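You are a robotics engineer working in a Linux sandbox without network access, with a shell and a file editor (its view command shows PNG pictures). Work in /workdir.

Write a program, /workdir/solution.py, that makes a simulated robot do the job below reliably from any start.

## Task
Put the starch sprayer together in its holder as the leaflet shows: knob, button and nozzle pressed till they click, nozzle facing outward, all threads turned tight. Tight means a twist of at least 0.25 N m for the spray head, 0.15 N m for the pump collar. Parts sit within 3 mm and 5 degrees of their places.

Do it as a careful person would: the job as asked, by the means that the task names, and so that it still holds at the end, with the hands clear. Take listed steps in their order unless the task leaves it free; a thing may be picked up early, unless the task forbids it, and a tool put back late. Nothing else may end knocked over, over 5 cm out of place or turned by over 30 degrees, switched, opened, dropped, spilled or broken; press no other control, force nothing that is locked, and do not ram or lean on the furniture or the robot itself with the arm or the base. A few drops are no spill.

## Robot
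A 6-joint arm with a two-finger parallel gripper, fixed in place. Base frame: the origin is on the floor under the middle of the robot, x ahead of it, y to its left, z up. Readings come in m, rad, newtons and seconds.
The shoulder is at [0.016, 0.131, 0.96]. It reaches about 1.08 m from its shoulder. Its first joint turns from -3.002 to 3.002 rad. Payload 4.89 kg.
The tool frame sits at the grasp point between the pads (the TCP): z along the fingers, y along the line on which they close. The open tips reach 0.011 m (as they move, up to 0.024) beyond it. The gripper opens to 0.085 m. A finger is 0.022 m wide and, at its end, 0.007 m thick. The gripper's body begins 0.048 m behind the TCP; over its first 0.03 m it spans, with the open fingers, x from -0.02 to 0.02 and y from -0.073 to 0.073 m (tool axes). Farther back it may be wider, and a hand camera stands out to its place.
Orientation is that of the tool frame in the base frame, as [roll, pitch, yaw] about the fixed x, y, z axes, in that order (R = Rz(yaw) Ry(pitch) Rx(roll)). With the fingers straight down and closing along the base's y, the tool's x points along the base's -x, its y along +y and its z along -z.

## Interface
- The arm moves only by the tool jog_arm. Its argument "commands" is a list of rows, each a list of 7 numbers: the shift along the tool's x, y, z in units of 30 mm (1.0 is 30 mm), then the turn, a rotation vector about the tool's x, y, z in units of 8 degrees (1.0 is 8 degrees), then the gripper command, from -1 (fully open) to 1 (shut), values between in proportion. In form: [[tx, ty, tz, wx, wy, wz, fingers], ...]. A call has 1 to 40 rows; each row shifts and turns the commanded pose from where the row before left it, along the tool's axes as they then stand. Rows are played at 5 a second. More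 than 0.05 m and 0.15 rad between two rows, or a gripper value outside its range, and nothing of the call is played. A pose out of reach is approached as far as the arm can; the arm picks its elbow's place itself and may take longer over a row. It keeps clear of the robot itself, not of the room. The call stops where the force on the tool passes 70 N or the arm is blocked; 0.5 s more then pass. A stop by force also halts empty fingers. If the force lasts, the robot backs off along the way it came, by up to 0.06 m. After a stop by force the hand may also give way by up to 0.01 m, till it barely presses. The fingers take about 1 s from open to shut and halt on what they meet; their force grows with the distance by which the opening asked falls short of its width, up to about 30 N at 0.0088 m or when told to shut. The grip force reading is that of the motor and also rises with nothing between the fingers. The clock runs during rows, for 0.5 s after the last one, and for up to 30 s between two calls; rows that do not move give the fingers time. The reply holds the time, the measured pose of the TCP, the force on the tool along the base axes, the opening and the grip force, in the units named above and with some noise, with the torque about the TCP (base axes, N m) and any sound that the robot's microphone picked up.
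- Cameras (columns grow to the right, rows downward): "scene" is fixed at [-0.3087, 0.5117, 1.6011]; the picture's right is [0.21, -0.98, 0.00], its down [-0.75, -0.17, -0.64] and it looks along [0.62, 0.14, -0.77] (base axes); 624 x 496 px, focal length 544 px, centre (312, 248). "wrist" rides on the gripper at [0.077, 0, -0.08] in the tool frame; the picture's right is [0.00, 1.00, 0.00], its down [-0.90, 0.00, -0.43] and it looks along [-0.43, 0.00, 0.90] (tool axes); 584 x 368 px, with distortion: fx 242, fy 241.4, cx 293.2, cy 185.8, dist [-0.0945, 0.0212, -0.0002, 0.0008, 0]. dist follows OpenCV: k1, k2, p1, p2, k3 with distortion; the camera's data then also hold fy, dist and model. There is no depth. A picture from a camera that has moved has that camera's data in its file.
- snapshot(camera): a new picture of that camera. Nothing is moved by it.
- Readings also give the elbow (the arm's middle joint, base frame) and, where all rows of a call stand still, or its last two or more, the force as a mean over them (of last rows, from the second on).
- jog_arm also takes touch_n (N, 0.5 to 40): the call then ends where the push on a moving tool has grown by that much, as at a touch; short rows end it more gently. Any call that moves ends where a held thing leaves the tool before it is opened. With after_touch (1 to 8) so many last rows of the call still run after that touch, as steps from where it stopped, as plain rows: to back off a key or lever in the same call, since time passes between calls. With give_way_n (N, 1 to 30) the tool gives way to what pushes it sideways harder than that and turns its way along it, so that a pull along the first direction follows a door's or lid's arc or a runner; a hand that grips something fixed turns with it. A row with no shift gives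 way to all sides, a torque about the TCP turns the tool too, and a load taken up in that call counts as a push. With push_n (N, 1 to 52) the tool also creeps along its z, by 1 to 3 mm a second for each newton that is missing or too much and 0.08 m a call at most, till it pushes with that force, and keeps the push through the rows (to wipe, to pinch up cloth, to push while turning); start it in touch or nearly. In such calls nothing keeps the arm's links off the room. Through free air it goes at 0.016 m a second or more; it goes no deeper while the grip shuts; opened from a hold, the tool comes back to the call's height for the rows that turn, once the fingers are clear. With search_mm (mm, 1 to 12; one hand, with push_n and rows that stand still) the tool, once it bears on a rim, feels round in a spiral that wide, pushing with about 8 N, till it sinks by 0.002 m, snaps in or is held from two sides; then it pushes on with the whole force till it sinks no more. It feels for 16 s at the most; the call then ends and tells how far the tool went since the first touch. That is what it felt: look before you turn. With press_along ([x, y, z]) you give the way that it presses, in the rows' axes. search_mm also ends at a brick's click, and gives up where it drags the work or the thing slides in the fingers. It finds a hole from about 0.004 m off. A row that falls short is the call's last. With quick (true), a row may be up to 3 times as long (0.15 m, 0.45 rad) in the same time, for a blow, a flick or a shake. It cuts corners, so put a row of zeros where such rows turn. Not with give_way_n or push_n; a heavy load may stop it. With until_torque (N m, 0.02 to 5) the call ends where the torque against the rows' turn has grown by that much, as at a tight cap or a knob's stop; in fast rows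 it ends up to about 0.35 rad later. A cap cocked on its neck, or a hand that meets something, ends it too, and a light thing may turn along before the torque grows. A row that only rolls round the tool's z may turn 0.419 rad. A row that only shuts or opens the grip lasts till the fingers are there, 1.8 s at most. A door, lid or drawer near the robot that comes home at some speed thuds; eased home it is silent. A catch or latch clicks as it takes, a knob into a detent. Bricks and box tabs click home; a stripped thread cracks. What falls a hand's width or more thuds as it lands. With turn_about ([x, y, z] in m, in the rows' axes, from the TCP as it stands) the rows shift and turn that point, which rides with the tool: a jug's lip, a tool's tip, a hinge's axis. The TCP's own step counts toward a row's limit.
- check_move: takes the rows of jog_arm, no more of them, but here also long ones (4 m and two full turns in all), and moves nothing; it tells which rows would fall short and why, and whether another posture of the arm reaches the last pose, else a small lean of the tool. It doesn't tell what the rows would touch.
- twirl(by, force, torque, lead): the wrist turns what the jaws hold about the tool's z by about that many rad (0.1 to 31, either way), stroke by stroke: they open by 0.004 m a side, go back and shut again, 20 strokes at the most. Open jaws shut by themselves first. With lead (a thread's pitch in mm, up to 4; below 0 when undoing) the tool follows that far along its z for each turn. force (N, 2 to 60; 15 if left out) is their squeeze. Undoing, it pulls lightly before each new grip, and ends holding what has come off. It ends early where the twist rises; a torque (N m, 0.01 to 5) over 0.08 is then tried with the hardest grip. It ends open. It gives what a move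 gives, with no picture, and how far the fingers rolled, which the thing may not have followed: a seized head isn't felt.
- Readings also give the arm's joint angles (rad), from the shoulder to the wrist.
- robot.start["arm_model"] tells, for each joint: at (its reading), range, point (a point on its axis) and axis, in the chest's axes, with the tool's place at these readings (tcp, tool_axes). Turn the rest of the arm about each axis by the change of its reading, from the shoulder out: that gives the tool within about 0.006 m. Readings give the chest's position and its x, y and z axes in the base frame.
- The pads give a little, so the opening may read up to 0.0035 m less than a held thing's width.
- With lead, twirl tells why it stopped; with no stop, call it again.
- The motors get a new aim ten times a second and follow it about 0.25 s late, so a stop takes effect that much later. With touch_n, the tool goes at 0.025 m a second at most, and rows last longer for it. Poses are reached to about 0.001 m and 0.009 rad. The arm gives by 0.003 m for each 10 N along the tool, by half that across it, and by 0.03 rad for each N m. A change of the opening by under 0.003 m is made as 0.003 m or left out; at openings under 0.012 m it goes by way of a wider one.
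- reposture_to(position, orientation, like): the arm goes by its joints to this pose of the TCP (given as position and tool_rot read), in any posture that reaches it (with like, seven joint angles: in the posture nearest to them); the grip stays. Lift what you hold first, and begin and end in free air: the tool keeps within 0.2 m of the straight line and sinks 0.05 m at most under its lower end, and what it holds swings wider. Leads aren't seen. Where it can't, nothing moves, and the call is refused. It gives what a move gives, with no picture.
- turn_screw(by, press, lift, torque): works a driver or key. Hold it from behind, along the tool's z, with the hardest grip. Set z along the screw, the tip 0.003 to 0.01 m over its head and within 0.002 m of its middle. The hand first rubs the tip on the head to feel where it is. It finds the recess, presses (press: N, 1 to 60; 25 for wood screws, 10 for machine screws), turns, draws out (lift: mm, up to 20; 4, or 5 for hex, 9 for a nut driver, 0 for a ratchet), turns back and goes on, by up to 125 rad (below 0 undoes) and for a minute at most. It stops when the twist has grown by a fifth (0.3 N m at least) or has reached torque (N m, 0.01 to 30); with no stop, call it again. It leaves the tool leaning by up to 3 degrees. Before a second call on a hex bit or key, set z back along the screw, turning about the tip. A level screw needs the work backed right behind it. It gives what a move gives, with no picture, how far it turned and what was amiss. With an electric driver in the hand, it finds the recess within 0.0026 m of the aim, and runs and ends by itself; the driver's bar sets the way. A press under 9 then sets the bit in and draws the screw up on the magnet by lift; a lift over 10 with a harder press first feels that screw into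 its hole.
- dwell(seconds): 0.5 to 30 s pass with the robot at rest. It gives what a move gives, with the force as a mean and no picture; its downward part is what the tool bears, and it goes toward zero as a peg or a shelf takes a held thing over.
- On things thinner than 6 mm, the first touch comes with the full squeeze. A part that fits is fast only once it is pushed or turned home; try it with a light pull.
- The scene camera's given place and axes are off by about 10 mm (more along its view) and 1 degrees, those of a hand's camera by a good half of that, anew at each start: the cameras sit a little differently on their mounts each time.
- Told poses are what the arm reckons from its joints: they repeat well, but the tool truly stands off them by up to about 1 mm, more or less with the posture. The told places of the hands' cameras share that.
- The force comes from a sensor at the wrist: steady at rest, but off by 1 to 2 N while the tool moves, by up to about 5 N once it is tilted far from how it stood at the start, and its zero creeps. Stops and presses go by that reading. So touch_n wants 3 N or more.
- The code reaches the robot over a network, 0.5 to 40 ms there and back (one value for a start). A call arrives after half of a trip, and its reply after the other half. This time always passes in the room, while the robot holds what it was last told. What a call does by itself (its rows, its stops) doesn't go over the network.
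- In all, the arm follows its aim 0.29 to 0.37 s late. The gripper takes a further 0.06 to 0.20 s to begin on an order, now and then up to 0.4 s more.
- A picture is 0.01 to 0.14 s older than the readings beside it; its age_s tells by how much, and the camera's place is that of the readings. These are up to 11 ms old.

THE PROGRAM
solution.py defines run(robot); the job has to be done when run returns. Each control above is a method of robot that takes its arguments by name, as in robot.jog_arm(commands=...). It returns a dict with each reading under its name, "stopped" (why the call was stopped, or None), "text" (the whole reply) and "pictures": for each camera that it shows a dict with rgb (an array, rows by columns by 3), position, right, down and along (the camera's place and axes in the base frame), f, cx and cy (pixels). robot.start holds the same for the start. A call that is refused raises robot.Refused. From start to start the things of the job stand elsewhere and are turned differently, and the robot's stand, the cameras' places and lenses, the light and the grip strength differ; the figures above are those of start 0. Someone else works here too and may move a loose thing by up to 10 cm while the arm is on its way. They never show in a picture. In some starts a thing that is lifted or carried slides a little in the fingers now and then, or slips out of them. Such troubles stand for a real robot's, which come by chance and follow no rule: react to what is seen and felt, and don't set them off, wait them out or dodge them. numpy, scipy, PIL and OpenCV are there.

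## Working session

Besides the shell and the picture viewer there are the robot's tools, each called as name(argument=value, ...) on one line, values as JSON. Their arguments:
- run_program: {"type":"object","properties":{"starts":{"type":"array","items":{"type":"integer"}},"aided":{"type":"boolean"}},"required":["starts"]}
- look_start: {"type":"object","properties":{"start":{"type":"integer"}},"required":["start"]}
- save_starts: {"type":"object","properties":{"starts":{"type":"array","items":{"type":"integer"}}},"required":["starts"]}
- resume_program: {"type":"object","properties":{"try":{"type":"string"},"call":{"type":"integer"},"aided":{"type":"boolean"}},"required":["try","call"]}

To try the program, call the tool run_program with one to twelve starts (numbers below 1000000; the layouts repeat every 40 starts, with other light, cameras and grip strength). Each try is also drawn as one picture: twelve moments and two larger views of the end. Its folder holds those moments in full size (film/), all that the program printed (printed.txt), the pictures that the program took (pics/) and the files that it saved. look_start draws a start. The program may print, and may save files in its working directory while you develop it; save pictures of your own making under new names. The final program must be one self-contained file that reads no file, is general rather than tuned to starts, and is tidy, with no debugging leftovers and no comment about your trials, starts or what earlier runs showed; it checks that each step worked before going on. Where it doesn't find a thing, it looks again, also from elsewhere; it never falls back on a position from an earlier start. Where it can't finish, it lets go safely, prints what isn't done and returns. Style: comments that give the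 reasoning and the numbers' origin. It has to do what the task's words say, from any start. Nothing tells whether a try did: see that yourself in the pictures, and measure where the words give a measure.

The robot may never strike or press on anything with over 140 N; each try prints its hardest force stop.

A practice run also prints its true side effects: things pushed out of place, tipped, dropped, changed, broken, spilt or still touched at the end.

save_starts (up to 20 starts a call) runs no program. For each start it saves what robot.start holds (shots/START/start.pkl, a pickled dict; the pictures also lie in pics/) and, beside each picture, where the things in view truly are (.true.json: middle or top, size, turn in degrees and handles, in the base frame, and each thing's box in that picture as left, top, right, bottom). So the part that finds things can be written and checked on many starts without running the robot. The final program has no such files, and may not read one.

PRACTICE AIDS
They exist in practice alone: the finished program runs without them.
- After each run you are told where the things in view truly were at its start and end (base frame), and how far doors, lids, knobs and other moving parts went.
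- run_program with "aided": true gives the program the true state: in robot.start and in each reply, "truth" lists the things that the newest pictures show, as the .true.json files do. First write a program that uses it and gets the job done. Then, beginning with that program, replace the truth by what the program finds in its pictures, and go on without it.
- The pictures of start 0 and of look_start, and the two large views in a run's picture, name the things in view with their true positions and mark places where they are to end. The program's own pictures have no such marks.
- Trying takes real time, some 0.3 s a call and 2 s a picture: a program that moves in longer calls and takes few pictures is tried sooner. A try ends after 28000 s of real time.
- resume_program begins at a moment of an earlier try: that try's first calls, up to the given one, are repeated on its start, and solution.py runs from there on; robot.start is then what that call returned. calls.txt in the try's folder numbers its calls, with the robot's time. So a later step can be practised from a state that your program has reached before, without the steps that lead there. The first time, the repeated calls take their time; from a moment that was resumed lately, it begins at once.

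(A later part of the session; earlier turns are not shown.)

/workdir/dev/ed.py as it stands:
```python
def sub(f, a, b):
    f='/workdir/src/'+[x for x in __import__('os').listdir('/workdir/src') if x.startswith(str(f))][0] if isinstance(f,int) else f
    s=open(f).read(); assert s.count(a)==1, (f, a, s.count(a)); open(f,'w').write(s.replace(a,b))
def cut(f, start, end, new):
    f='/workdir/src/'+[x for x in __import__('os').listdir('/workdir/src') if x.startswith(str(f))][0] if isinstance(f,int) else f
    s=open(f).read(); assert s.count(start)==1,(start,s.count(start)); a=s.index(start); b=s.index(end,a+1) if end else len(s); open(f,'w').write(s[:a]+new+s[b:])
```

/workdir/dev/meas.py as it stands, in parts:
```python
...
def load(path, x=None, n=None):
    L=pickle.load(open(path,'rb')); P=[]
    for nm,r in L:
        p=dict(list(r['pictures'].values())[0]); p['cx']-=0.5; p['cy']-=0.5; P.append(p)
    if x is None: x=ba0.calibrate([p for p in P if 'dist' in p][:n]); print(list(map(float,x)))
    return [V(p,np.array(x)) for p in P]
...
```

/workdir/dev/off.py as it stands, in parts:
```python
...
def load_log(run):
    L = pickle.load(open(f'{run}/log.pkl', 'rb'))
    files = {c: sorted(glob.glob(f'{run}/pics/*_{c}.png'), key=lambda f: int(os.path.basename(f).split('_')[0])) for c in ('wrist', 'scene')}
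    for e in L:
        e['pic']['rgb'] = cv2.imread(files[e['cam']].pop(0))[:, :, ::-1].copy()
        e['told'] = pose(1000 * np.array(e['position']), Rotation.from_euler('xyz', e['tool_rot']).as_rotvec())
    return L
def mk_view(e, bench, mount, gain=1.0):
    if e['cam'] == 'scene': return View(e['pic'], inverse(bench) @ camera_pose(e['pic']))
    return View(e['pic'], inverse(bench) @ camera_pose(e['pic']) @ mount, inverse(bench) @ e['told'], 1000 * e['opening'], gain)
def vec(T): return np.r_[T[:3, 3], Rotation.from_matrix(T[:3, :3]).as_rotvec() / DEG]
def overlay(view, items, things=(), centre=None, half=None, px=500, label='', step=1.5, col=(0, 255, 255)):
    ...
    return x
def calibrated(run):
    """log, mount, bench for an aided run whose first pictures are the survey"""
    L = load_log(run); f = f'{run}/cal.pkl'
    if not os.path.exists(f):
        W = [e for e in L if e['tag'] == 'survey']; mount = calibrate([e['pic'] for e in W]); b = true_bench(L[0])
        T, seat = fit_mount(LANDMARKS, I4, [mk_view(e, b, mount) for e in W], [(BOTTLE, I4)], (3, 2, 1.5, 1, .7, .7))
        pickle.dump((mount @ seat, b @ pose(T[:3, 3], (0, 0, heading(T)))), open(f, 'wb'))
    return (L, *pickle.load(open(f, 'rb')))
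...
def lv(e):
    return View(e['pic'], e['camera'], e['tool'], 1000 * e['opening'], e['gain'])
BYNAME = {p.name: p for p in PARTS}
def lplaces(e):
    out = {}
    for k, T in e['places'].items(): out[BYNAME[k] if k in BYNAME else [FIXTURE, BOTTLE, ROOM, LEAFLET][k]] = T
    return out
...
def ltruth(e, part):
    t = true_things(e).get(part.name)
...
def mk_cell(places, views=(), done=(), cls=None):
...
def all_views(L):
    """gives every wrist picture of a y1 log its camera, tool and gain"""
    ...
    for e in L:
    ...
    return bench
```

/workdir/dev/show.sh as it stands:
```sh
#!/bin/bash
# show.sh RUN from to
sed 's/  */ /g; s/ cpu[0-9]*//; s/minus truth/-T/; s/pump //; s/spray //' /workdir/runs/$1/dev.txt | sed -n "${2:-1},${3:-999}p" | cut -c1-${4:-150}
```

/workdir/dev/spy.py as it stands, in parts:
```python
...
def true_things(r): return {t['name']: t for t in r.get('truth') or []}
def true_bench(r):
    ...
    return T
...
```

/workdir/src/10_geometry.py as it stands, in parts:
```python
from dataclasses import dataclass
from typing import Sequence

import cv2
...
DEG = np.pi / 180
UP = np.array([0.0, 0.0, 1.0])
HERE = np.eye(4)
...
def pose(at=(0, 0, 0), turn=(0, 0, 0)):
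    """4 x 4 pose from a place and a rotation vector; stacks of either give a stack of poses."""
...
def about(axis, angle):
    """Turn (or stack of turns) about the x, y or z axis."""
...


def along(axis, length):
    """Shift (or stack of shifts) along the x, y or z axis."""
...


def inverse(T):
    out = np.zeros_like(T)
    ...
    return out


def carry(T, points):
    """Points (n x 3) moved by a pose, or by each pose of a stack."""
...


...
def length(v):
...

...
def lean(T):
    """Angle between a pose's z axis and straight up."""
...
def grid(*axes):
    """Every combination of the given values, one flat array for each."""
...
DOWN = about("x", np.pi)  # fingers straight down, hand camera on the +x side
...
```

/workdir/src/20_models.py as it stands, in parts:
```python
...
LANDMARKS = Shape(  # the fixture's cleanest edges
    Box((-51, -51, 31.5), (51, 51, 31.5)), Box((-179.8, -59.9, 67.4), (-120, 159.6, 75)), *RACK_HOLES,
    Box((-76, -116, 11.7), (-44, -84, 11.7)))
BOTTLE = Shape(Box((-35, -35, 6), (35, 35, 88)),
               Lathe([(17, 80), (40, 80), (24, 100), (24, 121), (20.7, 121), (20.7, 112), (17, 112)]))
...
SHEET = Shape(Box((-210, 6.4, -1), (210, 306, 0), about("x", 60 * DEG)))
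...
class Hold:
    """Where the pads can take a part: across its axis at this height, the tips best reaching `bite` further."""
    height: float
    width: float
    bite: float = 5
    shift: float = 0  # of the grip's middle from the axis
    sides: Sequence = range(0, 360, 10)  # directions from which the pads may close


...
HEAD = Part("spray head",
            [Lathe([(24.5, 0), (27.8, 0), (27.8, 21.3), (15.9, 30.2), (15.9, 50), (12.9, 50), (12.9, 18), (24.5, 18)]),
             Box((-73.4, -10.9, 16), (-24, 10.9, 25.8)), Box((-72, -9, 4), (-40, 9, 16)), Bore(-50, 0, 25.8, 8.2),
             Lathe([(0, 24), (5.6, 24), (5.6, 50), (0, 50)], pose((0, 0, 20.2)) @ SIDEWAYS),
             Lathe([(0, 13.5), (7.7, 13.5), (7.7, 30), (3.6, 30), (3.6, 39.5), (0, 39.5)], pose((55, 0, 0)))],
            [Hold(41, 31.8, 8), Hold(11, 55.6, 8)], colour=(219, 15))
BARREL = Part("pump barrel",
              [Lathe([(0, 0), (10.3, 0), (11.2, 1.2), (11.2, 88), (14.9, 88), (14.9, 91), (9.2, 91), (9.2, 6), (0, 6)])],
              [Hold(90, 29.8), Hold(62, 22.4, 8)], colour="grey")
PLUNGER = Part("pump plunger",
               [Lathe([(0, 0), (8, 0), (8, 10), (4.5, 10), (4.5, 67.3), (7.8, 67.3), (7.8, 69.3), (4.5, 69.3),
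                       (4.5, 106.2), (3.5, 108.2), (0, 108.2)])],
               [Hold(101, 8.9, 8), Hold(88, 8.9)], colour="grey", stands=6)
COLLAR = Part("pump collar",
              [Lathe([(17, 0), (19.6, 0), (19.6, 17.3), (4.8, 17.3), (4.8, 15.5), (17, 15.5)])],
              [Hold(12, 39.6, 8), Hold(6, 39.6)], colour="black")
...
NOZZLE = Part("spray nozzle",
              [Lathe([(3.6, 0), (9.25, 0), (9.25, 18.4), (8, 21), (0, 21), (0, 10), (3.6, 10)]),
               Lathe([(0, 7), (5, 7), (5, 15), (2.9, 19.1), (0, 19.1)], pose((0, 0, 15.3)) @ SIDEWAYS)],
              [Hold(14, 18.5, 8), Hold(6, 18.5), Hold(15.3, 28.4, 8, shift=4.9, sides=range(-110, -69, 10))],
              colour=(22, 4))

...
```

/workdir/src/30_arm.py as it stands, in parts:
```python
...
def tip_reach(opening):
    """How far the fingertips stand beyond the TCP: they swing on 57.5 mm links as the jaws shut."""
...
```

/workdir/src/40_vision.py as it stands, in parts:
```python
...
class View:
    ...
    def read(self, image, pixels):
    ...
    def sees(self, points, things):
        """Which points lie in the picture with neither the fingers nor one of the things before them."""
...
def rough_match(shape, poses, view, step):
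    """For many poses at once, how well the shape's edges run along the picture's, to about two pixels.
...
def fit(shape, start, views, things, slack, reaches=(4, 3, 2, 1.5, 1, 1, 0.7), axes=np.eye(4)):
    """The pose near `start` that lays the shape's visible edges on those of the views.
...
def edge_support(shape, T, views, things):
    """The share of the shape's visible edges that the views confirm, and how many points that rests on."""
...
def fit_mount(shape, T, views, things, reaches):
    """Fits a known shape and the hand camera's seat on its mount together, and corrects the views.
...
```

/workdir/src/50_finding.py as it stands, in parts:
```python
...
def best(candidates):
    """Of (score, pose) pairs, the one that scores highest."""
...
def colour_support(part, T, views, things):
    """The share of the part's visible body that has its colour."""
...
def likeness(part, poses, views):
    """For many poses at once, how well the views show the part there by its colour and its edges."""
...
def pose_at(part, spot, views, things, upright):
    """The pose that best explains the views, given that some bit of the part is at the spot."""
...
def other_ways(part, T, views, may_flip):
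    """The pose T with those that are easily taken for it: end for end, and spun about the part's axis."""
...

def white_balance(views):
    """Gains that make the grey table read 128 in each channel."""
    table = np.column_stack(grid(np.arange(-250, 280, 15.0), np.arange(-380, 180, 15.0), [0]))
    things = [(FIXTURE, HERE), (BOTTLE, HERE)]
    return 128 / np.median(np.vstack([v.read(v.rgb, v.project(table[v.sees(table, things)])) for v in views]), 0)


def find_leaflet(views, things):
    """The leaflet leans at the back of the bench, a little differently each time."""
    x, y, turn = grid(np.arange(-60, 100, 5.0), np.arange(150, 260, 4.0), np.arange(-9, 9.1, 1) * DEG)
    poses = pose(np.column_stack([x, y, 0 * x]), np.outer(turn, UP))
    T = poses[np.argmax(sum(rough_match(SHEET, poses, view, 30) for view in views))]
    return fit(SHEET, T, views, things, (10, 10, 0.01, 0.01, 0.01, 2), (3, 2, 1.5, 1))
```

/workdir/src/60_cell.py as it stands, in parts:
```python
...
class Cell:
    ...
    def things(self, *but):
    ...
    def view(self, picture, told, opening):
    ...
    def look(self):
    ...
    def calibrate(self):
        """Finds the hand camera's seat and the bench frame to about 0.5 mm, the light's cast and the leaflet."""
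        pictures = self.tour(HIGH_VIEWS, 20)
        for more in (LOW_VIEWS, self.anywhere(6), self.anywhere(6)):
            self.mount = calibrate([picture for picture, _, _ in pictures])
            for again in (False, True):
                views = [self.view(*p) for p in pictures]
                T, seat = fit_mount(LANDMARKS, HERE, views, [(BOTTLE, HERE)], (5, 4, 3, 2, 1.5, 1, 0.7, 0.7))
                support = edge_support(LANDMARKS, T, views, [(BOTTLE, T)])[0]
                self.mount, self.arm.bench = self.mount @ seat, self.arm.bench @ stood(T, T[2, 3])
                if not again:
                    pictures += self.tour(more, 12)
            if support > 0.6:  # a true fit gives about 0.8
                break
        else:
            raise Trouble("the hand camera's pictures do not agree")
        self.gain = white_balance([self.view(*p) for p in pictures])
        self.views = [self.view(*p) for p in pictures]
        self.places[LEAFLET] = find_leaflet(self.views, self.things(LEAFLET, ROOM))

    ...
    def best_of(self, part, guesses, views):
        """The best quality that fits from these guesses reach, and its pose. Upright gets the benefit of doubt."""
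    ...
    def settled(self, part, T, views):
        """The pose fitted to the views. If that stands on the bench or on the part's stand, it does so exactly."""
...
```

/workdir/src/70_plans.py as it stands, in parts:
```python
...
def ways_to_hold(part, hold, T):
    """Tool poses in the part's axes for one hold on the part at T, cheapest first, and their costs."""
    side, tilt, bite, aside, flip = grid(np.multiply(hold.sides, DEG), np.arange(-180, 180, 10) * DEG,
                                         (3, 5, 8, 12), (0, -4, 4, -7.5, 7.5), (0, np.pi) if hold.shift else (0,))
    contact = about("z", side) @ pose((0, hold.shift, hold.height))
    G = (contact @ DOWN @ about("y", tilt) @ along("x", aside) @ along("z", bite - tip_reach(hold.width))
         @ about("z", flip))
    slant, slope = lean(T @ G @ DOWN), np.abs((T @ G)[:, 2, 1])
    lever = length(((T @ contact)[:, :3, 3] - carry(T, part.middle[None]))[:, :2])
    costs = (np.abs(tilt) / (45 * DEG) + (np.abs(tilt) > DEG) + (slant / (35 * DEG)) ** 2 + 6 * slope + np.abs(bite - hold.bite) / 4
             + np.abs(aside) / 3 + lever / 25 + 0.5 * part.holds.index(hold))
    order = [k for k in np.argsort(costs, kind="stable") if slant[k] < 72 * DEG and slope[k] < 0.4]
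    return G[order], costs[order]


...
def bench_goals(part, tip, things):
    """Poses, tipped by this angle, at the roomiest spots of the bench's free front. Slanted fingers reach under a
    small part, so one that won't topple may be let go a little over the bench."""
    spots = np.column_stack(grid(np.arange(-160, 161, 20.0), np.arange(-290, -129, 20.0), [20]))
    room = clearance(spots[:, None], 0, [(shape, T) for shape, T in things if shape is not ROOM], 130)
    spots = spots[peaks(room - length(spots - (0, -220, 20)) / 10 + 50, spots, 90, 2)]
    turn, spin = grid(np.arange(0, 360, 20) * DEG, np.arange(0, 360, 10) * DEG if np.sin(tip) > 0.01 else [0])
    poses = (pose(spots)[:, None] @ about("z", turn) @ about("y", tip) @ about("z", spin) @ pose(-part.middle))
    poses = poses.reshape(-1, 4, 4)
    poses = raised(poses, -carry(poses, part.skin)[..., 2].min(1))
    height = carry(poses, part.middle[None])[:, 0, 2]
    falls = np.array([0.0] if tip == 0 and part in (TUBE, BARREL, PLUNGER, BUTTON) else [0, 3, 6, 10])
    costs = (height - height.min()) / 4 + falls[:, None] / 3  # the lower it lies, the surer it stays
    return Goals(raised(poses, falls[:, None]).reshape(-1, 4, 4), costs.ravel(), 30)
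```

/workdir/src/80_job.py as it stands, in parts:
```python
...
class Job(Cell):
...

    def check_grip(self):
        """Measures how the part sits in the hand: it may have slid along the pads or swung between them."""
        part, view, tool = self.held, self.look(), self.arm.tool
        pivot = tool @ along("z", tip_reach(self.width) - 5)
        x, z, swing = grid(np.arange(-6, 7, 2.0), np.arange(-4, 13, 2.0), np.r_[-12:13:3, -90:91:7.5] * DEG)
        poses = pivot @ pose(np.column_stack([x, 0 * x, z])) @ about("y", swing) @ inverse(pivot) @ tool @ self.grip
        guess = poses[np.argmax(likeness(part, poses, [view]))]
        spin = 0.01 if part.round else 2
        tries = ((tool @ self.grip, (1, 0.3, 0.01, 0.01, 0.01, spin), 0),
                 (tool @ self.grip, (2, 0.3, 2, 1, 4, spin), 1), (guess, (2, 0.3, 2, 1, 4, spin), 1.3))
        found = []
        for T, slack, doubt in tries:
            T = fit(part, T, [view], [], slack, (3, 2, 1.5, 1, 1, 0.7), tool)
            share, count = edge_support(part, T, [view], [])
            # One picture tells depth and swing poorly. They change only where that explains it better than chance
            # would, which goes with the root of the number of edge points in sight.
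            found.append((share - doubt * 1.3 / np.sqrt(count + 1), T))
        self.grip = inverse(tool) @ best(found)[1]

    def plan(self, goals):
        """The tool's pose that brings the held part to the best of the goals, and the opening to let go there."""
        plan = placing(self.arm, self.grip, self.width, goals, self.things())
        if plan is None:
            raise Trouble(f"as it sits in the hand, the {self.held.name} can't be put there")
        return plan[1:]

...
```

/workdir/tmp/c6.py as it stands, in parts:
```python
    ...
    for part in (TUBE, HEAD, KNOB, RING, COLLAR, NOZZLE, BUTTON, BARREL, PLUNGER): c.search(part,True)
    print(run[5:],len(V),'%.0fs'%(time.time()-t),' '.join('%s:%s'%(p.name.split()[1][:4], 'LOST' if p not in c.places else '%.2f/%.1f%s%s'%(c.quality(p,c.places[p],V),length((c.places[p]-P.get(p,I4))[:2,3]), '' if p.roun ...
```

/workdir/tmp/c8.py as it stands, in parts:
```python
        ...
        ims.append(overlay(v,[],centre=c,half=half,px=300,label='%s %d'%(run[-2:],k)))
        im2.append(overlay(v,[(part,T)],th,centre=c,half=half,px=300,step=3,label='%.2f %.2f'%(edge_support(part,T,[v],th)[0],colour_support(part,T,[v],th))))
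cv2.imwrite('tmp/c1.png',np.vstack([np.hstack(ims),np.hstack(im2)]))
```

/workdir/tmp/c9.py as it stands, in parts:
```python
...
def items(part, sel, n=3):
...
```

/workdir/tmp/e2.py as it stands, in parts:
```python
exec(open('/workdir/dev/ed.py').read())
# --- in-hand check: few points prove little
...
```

View /workdir/tmp/c1.png

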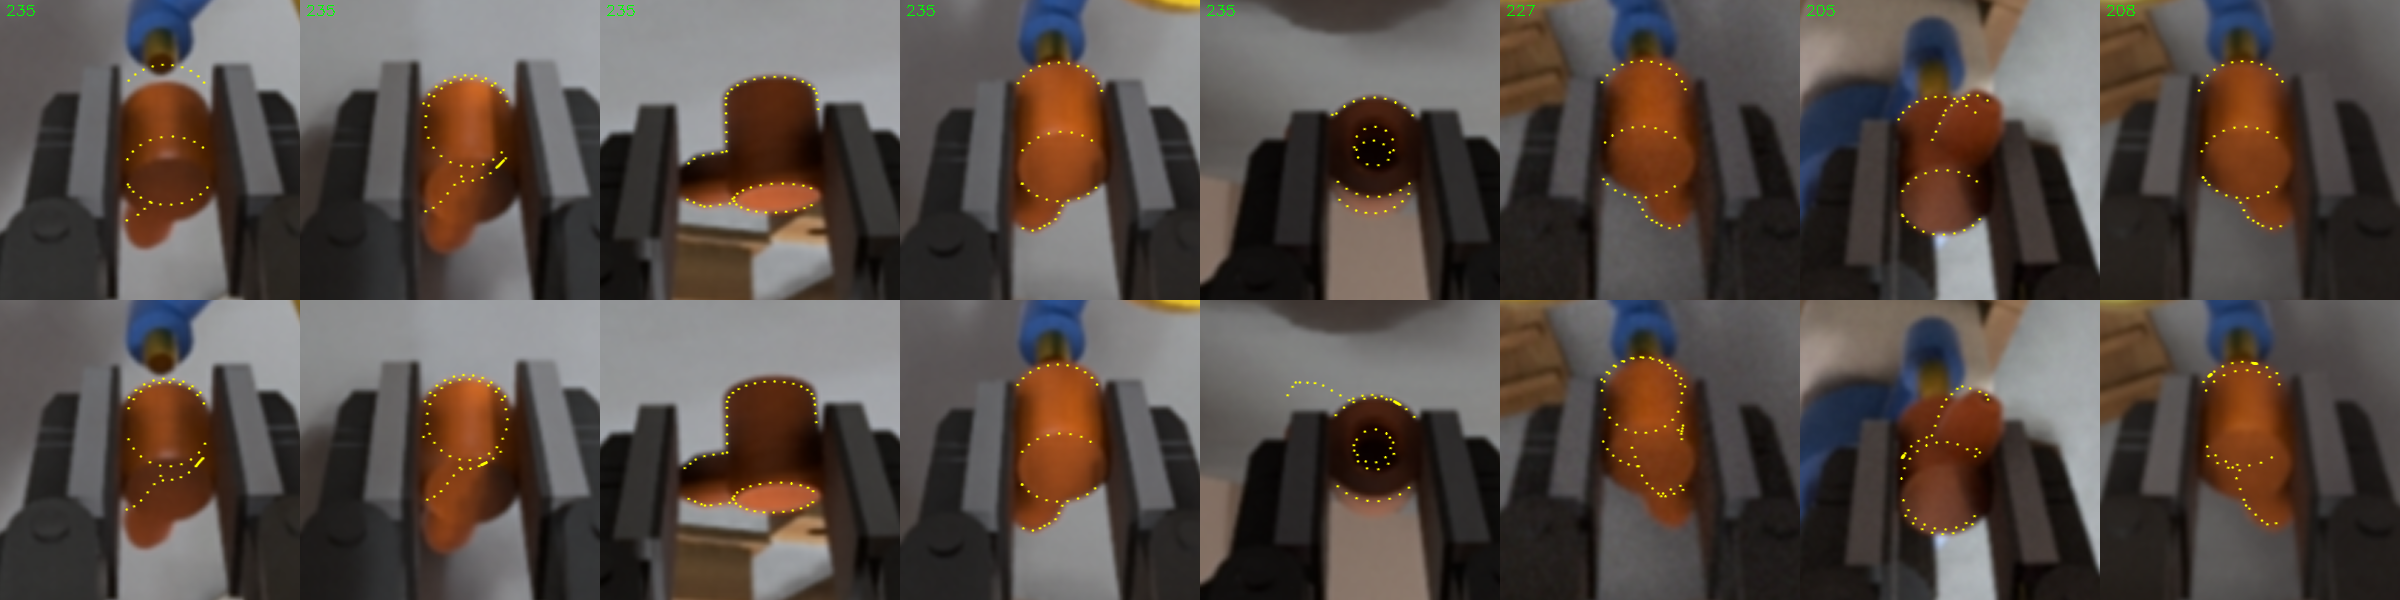

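View /workdir/tmp/c2.png

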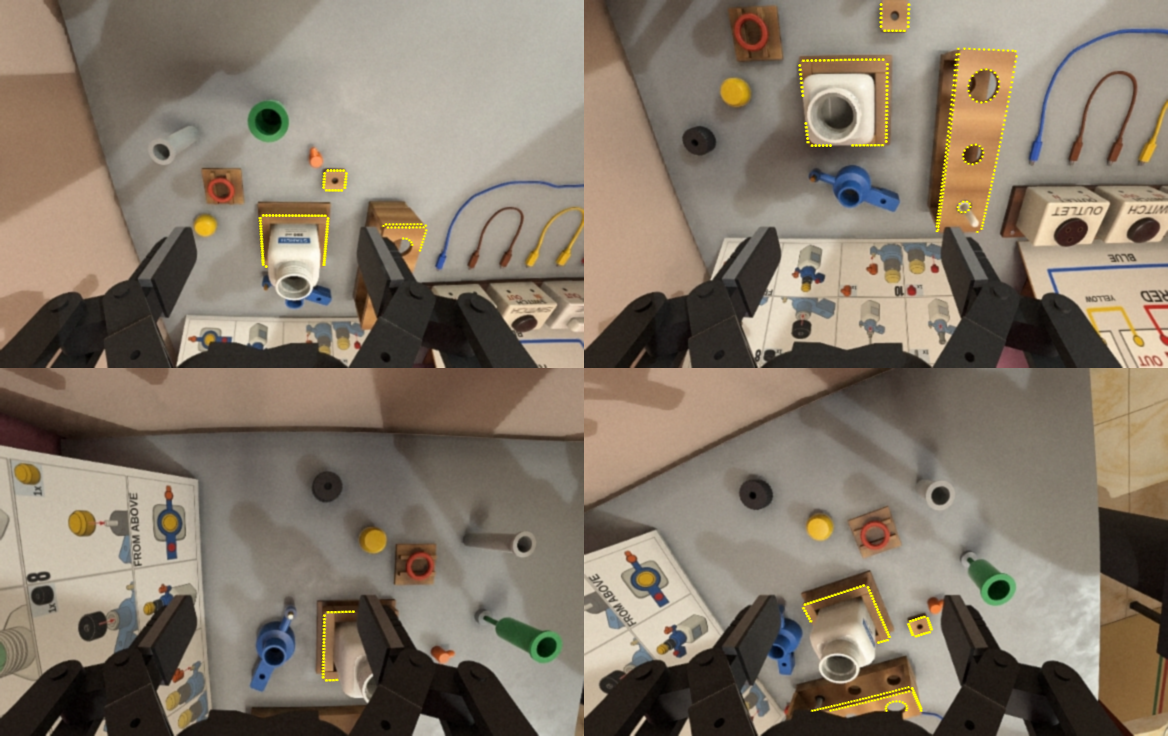

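```bash
cd /workdir; export OMP_NUM_THREADS=1 OPENBLAS_NUM_THREADS=1; cat > tmp/d3.py <<'EOF'
exec(open('/workdir/dev/off.py').read())
# true in-hand change (tool axes) at each grip check; saves the cases for offline tests
cases=[]
for run in sorted(glob.glob('runs/0[12]*')):
    if not os.path.exists(run+'/log.pkl') or int(run[5:8])<18: continue
    L0=pickle.load(open(run+'/log.pkl','rb'))
    if not any(e['tag'].startswith('check_grip') for e in L0): continue
    try: L=load_log(run)
    except Exception: continue
    for e in L:
        if e['tag'].startswith('check_grip') and e.get('held'):
            part=BYNAME[e['held']]; tr=ltruth(e,part)
            if not tr: continue
            mid=part.middle+({HEAD:-5.5,NOZZLE:4.5}.get(part,0)-part.middle[0],0,0)
            T=e['tool']@e['grip']; d=(tr[0]-carry(T,mid[None])[0])@e['tool'][:3,:3]
            cases.append(dict(run=run[5:],e=e,d=d,tilt=tr[1],true=tr[0],mid=mid))
            if length(d)>2 or abs(tr[1]-lean(T)/DEG)>2.5: print(run[5:],e['n'],part.name,d.round(1),'tilt %.0f true %d'%(lean(T)/DEG,tr[1]),'slant %.0f'%(lean(e['tool']@DOWN)/DEG))
print(len(cases)); pickle.dump(cases,open('tmp/grips.pkl','wb'))
EOF
python tmp/d3.py
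```

```text
018_start49 63 dip tube [-2.7  0.1  0.7] tilt 0 true 2 slant 0
019_start46 275 spray head [11.5  3.3 -0.2] tilt 0 true 0 slant 0
019_start46 335 pump barrel [  8.   -0.3 -20.7] tilt 0 true 103 slant 55
019_start49 231 pump barrel [2.8 0.2 1.9] tilt 90 true 89 slant 40
020_start42 151 spray head [ 0.  -0.9 -0. ] tilt 0 true 3 slant 0
020_start46 587 thumb button [-0.1 -0.2  1.4] tilt 180 true 177 slant 1
020_start46 624 thumb button [-0.2  0.2  1.5] tilt 180 true 176 slant 1
020_start46 661 thumb button [-0.2  0.1  1.6] tilt 180 true 177 slant 0
020_start46 809 thumb button [ 0.1 -0.4  0.9] tilt 180 true 176 slant 0
020_start46 846 thumb button [-0.7  0.6  0.9] tilt 180 true 177 slant 0
020_start46 956 thumb button [0.2 0.6 1.5] tilt 180 true 177 slant 1
020_start46 1067 thumb button [-0.3 -0.1  1.4] tilt 180 true 177 slant 0
023_start205 489 spray nozzle [ 2.4 -0.3 -1.7] tilt 0 true 4 slant 0
023_start208 322 pump collar [-0.7 -0.8 -2. ] tilt 0 true 0 slant 0
023_start226 148 spray head [-0.4 -0.6 -0. ] tilt 0 true 3 slant 10
023_start226 314 pump collar [-0.6 -0.3 -1.9] tilt 0 true 0 slant 0
024_start235 492 spray nozzle [-6.1  0.7 -0.9] tilt 0 true 1 slant 0
024_start235 497 spray nozzle [-2.1  1.5 -4.9] tilt 0 true 47 slant 46
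154
```

```bash
cd /workdir; export OMP_NUM_THREADS=1 OPENBLAS_NUM_THREADS=1; cat > tmp/e3.py <<'EOF'
exec(open('/workdir/dev/ed.py').read())
cut(80, '    def check_grip(self):', '    def plan(self', '''    def check_grip(self):
        tool = self.arm.tool
        self.grip = inverse(tool) @ pose_in_hand(self.held, tool @ self.grip, self.look(), tip_reach(self.width))

''')
sub(50, '''def white_balance(views):''', '''def pose_in_hand(part, expected, view, tips):
    """The held part's pose: it may have slid along the pads, and a long one may have swung between them."""
    pivot = view.tool @ along("z", tips - 5)

    def likeliest(*ranges):
        x, z, swing = grid(*ranges)
        poses = pivot @ pose(np.column_stack([x, 0 * x, z])) @ about("y", swing * DEG) @ inverse(pivot) @ expected
        return poses[np.argmax(likeness(part, poses, [view]))]

    spin = 0.01 if part.round else 2
    level, free = (1, 0.3, 0.01, 0.01, 0.01, spin), (2, 0.3, 2, 1, 4, spin)
    tries = [(expected, level, 0), (likeliest(np.arange(-14, 14.1, 0.5), [0], [0]), level, 0.5), (expected, free, 1.3)]
    if part.high[2] > 40:
        tries += [(likeliest(np.arange(-12, 13, 2), np.arange(0, 11, 2), swings), free, 1.5)
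                  for swings in ([0], np.r_[-12:13:3, -90:91:7.5])]
    found = []
    for T, slack, doubt in tries:
        T = fit(part, T, [view], [], slack, (3, 2, 1.5, 1, 1, 0.7), view.tool)
        share, count = edge_support(part, T, [view], [])
        # One picture tells depth and swing poorly. A change must explain it better than chance would, and
        # chance goes with the root of the number of edge points in sight.
        found.append((share - doubt / np.sqrt(count + 1), T))
    return best(found)[1]


def white_balance(views):''')
# the grip across the spout rolls the nozzle round
sub(20, '''[Hold(14, 18.5, 8), Hold(6, 18.5), Hold(15.3, 28.4, 8, shift=4.9, sides=range(-110, -69, 10))],
              colour=(22, 4))''', '''[Hold(14, 18.5, 8), Hold(6, 18.5)], colour=(22, 4))''')
sub(20, '''    sides: Sequence = range(0, 360, 10)  # directions from which the pads may close
''', '')
sub(10, 'from typing import Sequence\n', '')
sub(70, 'np.multiply(hold.sides, DEG)', 'np.arange(0, 360, 10) * DEG')
# calibration: a coarse search before the fine fit
sub(60, '''                views = [self.view(*p) for p in pictures]
                T, seat = fit_mount(LANDMARKS, HERE, views, [(BOTTLE, HERE)], (5, 4, 3, 2, 1.5, 1, 0.7, 0.7))
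''', '''                views = [self.view(*p) for p in pictures]
                T = find_nearby(LANDMARKS, views, *[np.arange(-24, 25, 3.0)] * 2, np.arange(-3, 3.1, 1.5), 12)
                T, seat = fit_mount(LANDMARKS, T, views, [(BOTTLE, T)], (5, 4, 3, 2, 1.5, 1, 0.7, 0.7))
''')
cut(50, 'def find_leaflet', None, '''def find_nearby(shape, views, xs, ys, turns, step):
    """Of all these places and turns on the bench, the one at which the shape best matches the views."""
    x, y, turn = grid(xs, ys, turns * DEG)
    poses = pose(np.column_stack([x, y, 0 * x]), np.outer(turn, UP))
    return poses[np.argmax(sum(rough_match(shape, poses, view, step) for view in views))]


def find_leaflet(views, things):
    """The leaflet leans at the back of the bench, a little differently each time."""
    T = find_nearby(SHEET, views, np.arange(-60, 100, 5.0), np.arange(150, 260, 4.0), np.arange(-9, 9.1, 1), 30)
    return fit(SHEET, T, views, things, (10, 10, 0.01, 0.01, 0.01, 2), (3, 2, 1.5, 1))
''')
EOF
python tmp/e3.py; cat > tmp/d4.py <<'EOF'
exec(open('/workdir/dev/off.py').read())
import collections
C=pickle.load(open('tmp/grips.pkl','rb')); rng=np.random.default_rng(0); R=collections.defaultdict(list)
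for c in C:
    e=c['e']; part=BYNAME[e['held']]; T=e['tool']@e['grip']
    if lean(T)>5*DEG or c['tilt']>5 or lean(e['tool']@DOWN)>20*DEG: continue
    v=lv(e)
    for kind,sl in (('0',(0,0,0)),('x',(rng.choice([-1,1])*rng.uniform(3,9),0,0)),('z',(0,0,rng.uniform(2,6)))):
        X=pose(-e['tool'][:3,:3]@sl)@T
        F=pose_in_hand(part,X,v,tip_reach(1000*e['opening'])); d=(carry(F,c['mid'][None])[0]-c['true'])
        R[part.name,kind].append((length(d[:2]),abs(d[2]),abs(lean(F)/DEG-c['tilt'])))
for (n,k),v in sorted(R.items()):
    v=np.array(v); print('%-13s %s n%2d  side med %.1f max %.1f  z max %.1f  tilt max %.0f'%(n,k,len(v),np.median(v[:,0]),*v.max(0)))
EOF
cat > tmp/f2.py <<'EOF'
exec(open('/workdir/dev/off.py').read())
rng=np.random.default_rng(0)
for run in sorted(glob.glob('runs/02[34]_*')):
    L=load_log(run); bench=true_bench(L[0]) if 'pump plunger' in true_things(L[0]) else None
    if bench is None: continue
    W=[e for e in L if e['tag'].startswith('calibrate')][:6]; mount=calibrate([e['pic'] for e in W]); o=[]
    for k in range(3):
        b=bench@pose((*rng.uniform(-18,18,2),0),UP*rng.uniform(-2,2)*DEG); V=[mk_view(e,b,mount) for e in W]
        T=find_nearby(LANDMARKS,V,*[np.arange(-24,25,3.0)]*2,np.arange(-3,3.1,1.5),12)
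        T,seat=fit_mount(LANDMARKS,T,V,[(BOTTLE,T)],(5,4,3,2,1.5,1,.7,.7)); o.append('%.2f/%.1f'%(edge_support(LANDMARKS,T,V,[(BOTTLE,T)])[0],length((b@T-bench)[:3,3])))
    print(run[-3:],o,vec(mount@seat)[:3],flush=True)
EOF
(python tmp/f2.py > tmp/o1.txt 2>&1 &); python tmp/d4.py; sleep 20; cat tmp/o1.txt
```

```text
dip tube      0 n19  side med 0.7 max 1.4  z max 1.4  tilt max 1
dip tube      x n19  side med 0.7 max 1.7  z max 4.0  tilt max 1
dip tube      z n19  side med 0.8 max 1.7  z max 4.6  tilt max 1
pump barrel   0 n13  side med 0.7 max 1.1  z max 1.4  tilt max 1
pump barrel   x n13  side med 0.7 max 1.1  z max 1.4  tilt max 1
pump barrel   z n13  side med 1.1 max 3.0  z max 4.6  tilt max 2
pump collar   0 n13  side med 0.5 max 1.8  z max 2.0  tilt max 0
pump collar   x n13  side med 0.6 max 1.9  z max 3.3  tilt max 4
pump collar   z n13  side med 1.3 max 3.1  z max 5.3  tilt max 2
pump knob     0 n13  side med 0.6 max 1.2  z max 1.3  tilt max 1
pump knob     x n13  side med 0.6 max 1.8  z max 1.5  tilt max 2
pump knob     z n13  side med 3.0 max 4.1  z max 7.0  tilt max 2
pump plunger  0 n13  side med 0.8 max 2.2  z max 1.6  tilt max 1
pump plunger  x n13  side med 3.2 max 7.4  z max 7.4  tilt max 0
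pump plunger  z n13  side med 0.9 max 7.8  z max 6.1  tilt max 1
sealing ring  0 n15  side med 0.8 max 1.0  z max 1.7  tilt max 2
sealing ring  x n15  side med 0.8 max 1.2  z max 1.7  tilt max 2
sealing ring  z n15  side med 2.3 max 4.0  z max 5.8  tilt max 2
spray head    0 n17  side med 0.7 max 12.2  z max 1.3  tilt max 3
spray head    x n17  side med 0.8 max 12.2  z max 1.3  tilt max 3
spray head    z n17  side med 0.8 max 12.1  z max 4.6  tilt max 3
spray nozzle  0 n12  side med 0.7 max 2.1  z max 1.7  tilt max 4
spray nozzle  x n12  side med 0.7 max 4.4  z max 1.7  tilt max 4
spray nozzle  z n12  side med 2.6 max 6.8  z max 5.7  tilt max 4
thumb button  0 n13  side med 0.7 max 1.6  z max 1.7  tilt max 2
thumb button  x n13  side med 0.7 max 1.7  z max 1.7  tilt max 2
thumb button  z n13  side med 3.5 max 5.3  z max 5.3  tilt max 2
205 ['0.76/1.5', '0.76/1.5', '0.76/1.5'] [-5.02 -8.45  3.24]
208 ['0.77/1.5', '0.77/1.5', '0.77/1.6'] [-2.    5.18 -8.65]
210 ['0.77/0.7', '0.78/0.6', '0.78/0.6'] [  2.54   1.04 -14.52]
213 ['0.82/0.5', '0.82/0.5', '0.82/0.5'] [-0.9  -0.11 -5.7 ]
214 ['0.80/0.9', '0.81/0.9', '0.80/0.9'] [-2.2  -4.12 10.57]
216 ['0.77/1.4', '0.77/1.5', '0.77/1.4'] [-3.62  1.76 -0.96]
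225 ['0.79/1.4', '0.79/1.4', '0.79/1.4'] [ 3.1  -1.37 -5.13]
226 ['0.83/0.8', '0.83/0.8', '0.83/0.8'] [ 2.14 -0.87 -1.71]
227 ['0.75/2.1', '0.75/2.1', '0.75/2.1'] [-3.2   4.37 -8.19]
228 ['0.83/0.6', '0.83/0.6', '0.83/0.6'] [ 8.6   1.64 -8.97]
235 ['0.79/2.1', '0.79/2.0', '0.79/2.1'] [-3.78  0.29 -8.44]
```

```bash
cd /workdir; export OMP_NUM_THREADS=1 OPENBLAS_NUM_THREADS=1; cat > tmp/d5.py <<'EOF'
exec(open('/workdir/dev/off.py').read())
C=pickle.load(open('tmp/grips.pkl','rb')); ims=[]
for c in C:
    e=c['e']; part=BYNAME[e['held']]; T=e['tool']@e['grip']
    if (c['run'],e['n']) in (('019_start46',275),('019_start46',335),('023_start205',489)) or part is PLUNGER and c['run'][-3:] in ('205','208'):
        v=lv(e); F=pose_in_hand(part,T,v,tip_reach(1000*e['opening'])); print(c['run'],part.name,vec(inverse(T)@F).round(1),e['opening'],ltruth(e,part)[2])
        ims.append(overlay(v,[(part,F)],centre=carry(T,part.middle[None])[0],half=65 if part is not NOZZLE else 30,px=340,step=3,label=c['run']))
cv2.imwrite('tmp/c1.png',np.hstack(ims))
EOF
python tmp/d5.py; dev/show.sh 019_start46 | grep -B6 -A6 "^\[275" | cut -c1-140
```

```text
019_start46 spray head [-0.2 -0.2 -0.  -0.   0.   0.2] 0.0308 147.0
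019_start46 pump barrel [ 4.7  4.3  9.  -0.  -0.  -0. ] 0.0224 108.0
023_start205 pump plunger [-0.1  0.1  0.   0.   0.   0. ] 0.0088 -60.0
023_start205 spray nozzle [ 0.8  0.4  0.  -0.   0.   0.3] 0.0189 -48.0
023_start208 pump plunger [ 0.3  0.   0.  -0.  -0.  -0. ] 0.0088 -14.0
[245 342s] stock 6 head:(array([132., 131., 0.]), 0) barrel:(array([-268., -23., 0.]), 0) plunger:(array([-150., 120., 6.]), 0) collar:(arra
[260 365s] inspect head 131.7 131.1 0.0 -0.0 -0.0 -78.8 q 0.29 | -T [-2.3 11. 0.1] tilt 0/0 yaw -79/107
[260 365s] pick head tilt 0 cost 2.7 open 50 w 32
[268 377s] approach True [-0.1 0. -0.3] F [ 0.3 0.8 -0.2]
[271 382s] held 30.8
[271 382s] insert
[275 387s] grip change [-0.5 0.1 0.1] [-0. -0.3 0.1] | -T [-12.2 -2.1 -0.4] tilt 0/0 yaw 5/-168
[280 393s] approach False [-0.2 -0.1 1. ] F [0.3 0.8 0.2] part [ -0.6 0.5 110.2]
[290 403s] bottle 0.1 0.4 0.2 -0.1 -0.1 0.0 true [ 0.64217512 0.46266683 62.8780194 ]
[290 403s] inspect head -0.8 0.4 110.6 0.2 0.9 3.6 q 0.30 | -T [-12.2 -1.8 0.8] tilt 1/0 yaw 4/-169
[290 403s] screw
[294 410s] approach True [0.1 0.1 0.2] F [ 0.3 0.7 -0.1]
 twirl the twist at the wrist rose to the torque asked for 12.863 7 None [-0.03 0.1 -0.03]
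```

View /workdir/tmp/c1.png

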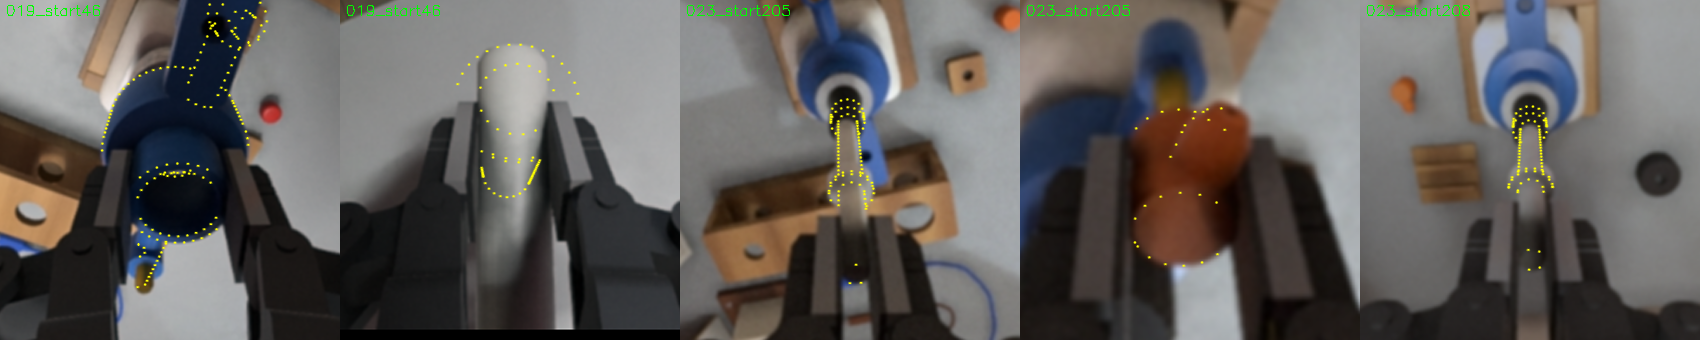

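```bash
cd /workdir; export OMP_NUM_THREADS=1 OPENBLAS_NUM_THREADS=1; dev/show.sh 024_start227 1 4 260; python - <<'EOF'
exec(open('/workdir/dev/off.py').read())
L=load_log('runs/024_start227'); all_views(L)
E=[e for e in L if e['cam']=='wrist']; T=pose((-100.2,127.5,0)); P=lplaces([e for e in L if 'places' in e and 'barrel' in e['tag']][0]); th=[(s,X) for s,X in P.items() if s is not BARREL]
ims=[];im2=[]
for e in [e for e in E if e['tag'].startswith('calib')][:9]+[e for e in E if 'inspect pump barrel' in e['tag']][5:8]:
    v=lv(e)
    if v.sees(carry(T,BARREL.flesh),th).mean()<0.2: continue
    c=carry(T,BARREL.middle[None])[0]
    ims.append(overlay(v,[],centre=c,half=60,px=230,label=str(e['n']))); im2.append(overlay(v,[(BARREL,T)],th,centre=c,half=60,px=230,step=4,label='%.2f/%d'%edge_support(BARREL,T,[v],th)))
cv2.imwrite('tmp/c1.png',np.vstack([np.hstack(ims),np.hstack(im2)]))
EOF
```

```text
[5 8s] bench 190.7 711.4 740.0 0.0 0.0 -0.5
[32 40s] calibrated 194.1 711.5 739.4 0.0 0.0 -0.0 mount -1.9 4.1 -7.1 0.1 -0.1 -0.5 leaflet 46.1 208.5 0.0 -0.0 -0.0 -0.5 gain [0.86 0.92 1.05]
[32 40s] stock 9 tube:237,-70,-0/0 ring:110,-85,13/0 head:10,142,0/0 barrel:-102,129,0/0 plunger:-150,119,6/0 collar:-8,-127,-0/0 knob:147,88,-0/0 button:8,-187,-0/0 nozzle:-57,-216,-0/0
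[39 58s] bottle 0.2 -1.3 -0.1 0.1 -0.1 -0.0 true [ 0.9 -1.5 63.6]
```

View /workdir/tmp/c1.png

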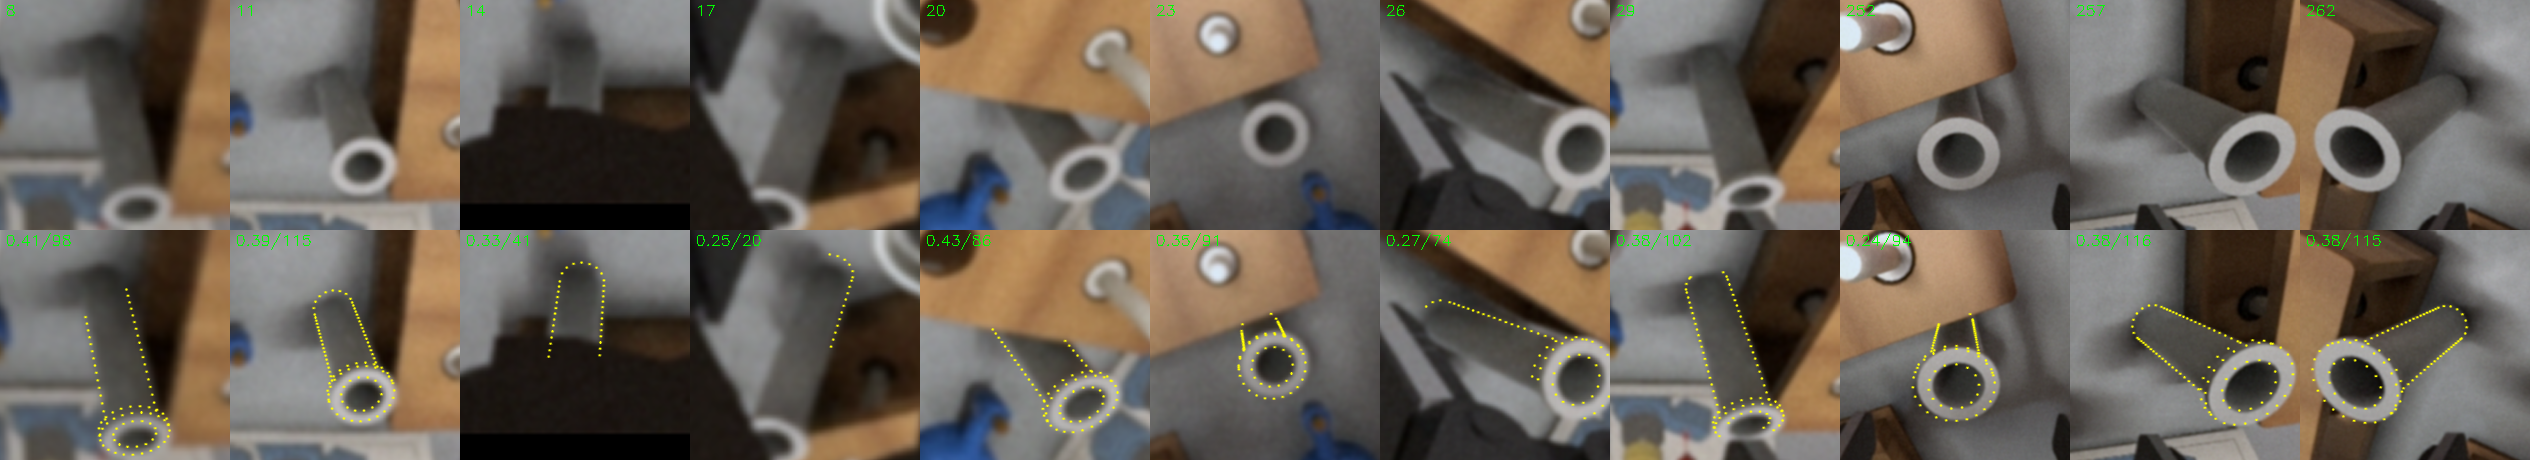

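```bash
cd /workdir; export OMP_NUM_THREADS=1 OPENBLAS_NUM_THREADS=1; cat > tmp/g1.py <<'EOF'
exec(open('/workdir/dev/off.py').read())
import itertools, collections
rng=np.random.default_rng(0); R=collections.defaultdict(list)
def sup2(part,T,views,things):
    o=[edge_support(part,fit(part,T,[v],things,(0.6,0.6,0.6,0.3,0.3,0.3),(2,1.5,1)),[v],things) for v in views]
    return sum(s*(n+10) for s,n in o)/(sum(n for s,n in o)+10)
for run in sorted(glob.glob('runs/02[34]_*'))[int(sys.argv[1])::2]:
    L=load_log(run); E=[e for e in L if 'places' in e]
    for tag,g in itertools.groupby(E,key=lambda e:e['tag']):
        g=list(g)[:3]
        if not tag.startswith('inspect') or len(g)<2: continue
        part=BYNAME[tag[8:]]
        if part not in (BARREL,PLUNGER,COLLAR): continue
        tr=ltruth(g[-1],part); P=lplaces(g[0])
        if not tr or tr[1]>3 or length(carry(P[part],part.middle[None])[0]-tr[0])>10: continue
        V=[lv(e) for e in g]; c=mk_cell(P,V); th=c.things(part)
        T=c.settled(part,pose(tr[0]-part.middle),V); col=lambda T,e: e*(e if part.colour=='grey' else colour_support(part,T,V,th))
        a,b=edge_support(part,T,V,th)[0],sup2(part,T,V,th); R[part.name,'true'].append((col(T,a),col(T,b)))
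        if tr[0][2]<100:
            a=rng.uniform(0,6.3); spot=tr[0]*(1,1,0)+(70*np.cos(a),70*np.sin(a),15)
            if not any(v.sees(spot[None],th)[0] for v in V): continue
            q,F=c.best_of(part,other_ways(part,pose_at(part,spot,V,th,False),V,True),V)
            if length(carry(F,part.middle[None])[0]-tr[0])>30:
                a,b=edge_support(part,F,V,th)[0],sup2(part,F,V,th); R[part.name,'false'].append((col(F,a),col(F,b)))
pickle.dump(dict(R),open('tmp/g1_%s.pkl'%sys.argv[1],'wb'))
EOF
python tmp/g1.py 0 & python tmp/g1.py 1; wait; python - <<'EOF'
import pickle,numpy as np
A,B=(pickle.load(open('/workdir/tmp/g1_%d.pkl'%k,'rb')) for k in (0,1))
for k in sorted(set(A)|set(B)):
    v=np.array(A.get(k,[])+B.get(k,[]))*100
    s=1 if k[1]=='true' else -1
    print(k,len(v),'now',np.sort(v[:,0])[::s][:7].astype(int),'per view',np.sort(v[:,1])[::s][:7].astype(int))
EOF
```

```text
('pump barrel', 'false') 6 now [7 3 2 2 1 0] per view [7 3 2 2 1 0]
('pump barrel', 'true') 20 now [12 20 24 25 29 33 34] per view [16 21 25 36 39 39 39]
('pump collar', 'false') 10 now [17 17 14 11  6  4  3] per view [17 17 14 11  6  4  3]
('pump collar', 'true') 22 now [16 18 21 21 28 29 30] per view [17 19 23 24 29 30 32]
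('pump plunger', 'false') 7 now [13  7  6  6  5  1  1] per view [13  7  6  6  5  1  1]
('pump plunger', 'true') 20 now [14 26 26 27 28 28 29] per view [18 26 30 31 31 31 32]
```

```bash
cd /workdir; export OMP_NUM_THREADS=1 OPENBLAS_NUM_THREADS=1; python - <<'EOF'
exec(open('/workdir/dev/off.py').read())
import itertools
ims=[];im2=[]
for run,ks in (('023_start210',(0,1,2)),('023_start226',(1,2)),('023_start205',(2,))):
    L=load_log('runs/'+run); E=[e for e in L if 'places' in e]
    G=[list(g) for tag,g in itertools.groupby(E,key=lambda e:(e['tag'],e['places'].get('pump collar',HERE)[2,3].round())) if tag[0]=='inspect pump collar']
    for k in ks:
        g=G[k][:2]; P=lplaces(g[0]); V=[lv(e) for e in g]; c=mk_cell(P,V); th=c.things(COLLAR); tr=ltruth(g[-1],COLLAR)
        T=c.settled(COLLAR,pose(tr[0]-COLLAR.middle),V); print(run,k,tr[0],tr[3].get('size'),vec(T))
        v=V[0]; v.rgb=255*(v.rgb.clip(0,255)/255)**0.6
        ims.append(overlay(v,[],centre=tr[0],half=32,px=300)); im2.append(overlay(v,[(COLLAR,T)],th,centre=tr[0],half=32,px=300,step=3,label='%.2f %.2f'%(edge_support(COLLAR,T,V,th)[0],colour_support(COLLAR,T,[lv(e) for e in g],th))))
cv2.imwrite('tmp/c1.png',np.vstack([np.hstack(ims),np.hstack(im2)]))
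EOF
```

```text
023_start210 0 [204.17 -98.79   9.38] [0.04, 0.04, 0.019] [203.59 -98.66   0.     0.    -0.    -0.02]
023_start210 1 [  1.19  -0.75 155.38] [0.04, 0.04, 0.019] [  0.44  -0.27 146.86   0.14   1.47  -0.  ]
023_start210 2 [  0.19   0.25 149.38] [0.04, 0.04, 0.019] [ -0.21   0.32 139.27   0.9   -1.17   0.01]
023_start226 1 [  0.63   0.59 155.59] [0.04, 0.04, 0.019] [  0.25   0.86 145.72   1.38  -4.55   0.01]
023_start226 2 [  0.63  -0.41 149.59] [0.04, 0.04, 0.019] [ -0.61  -0.65 139.57  -3.32   4.45  -0.03]
023_start205 2 [ -0.1   -0.5  149.01] [0.04, 0.04, 0.019] [ -0.64  -0.24 140.29  -0.9    1.23  -0.02]
```

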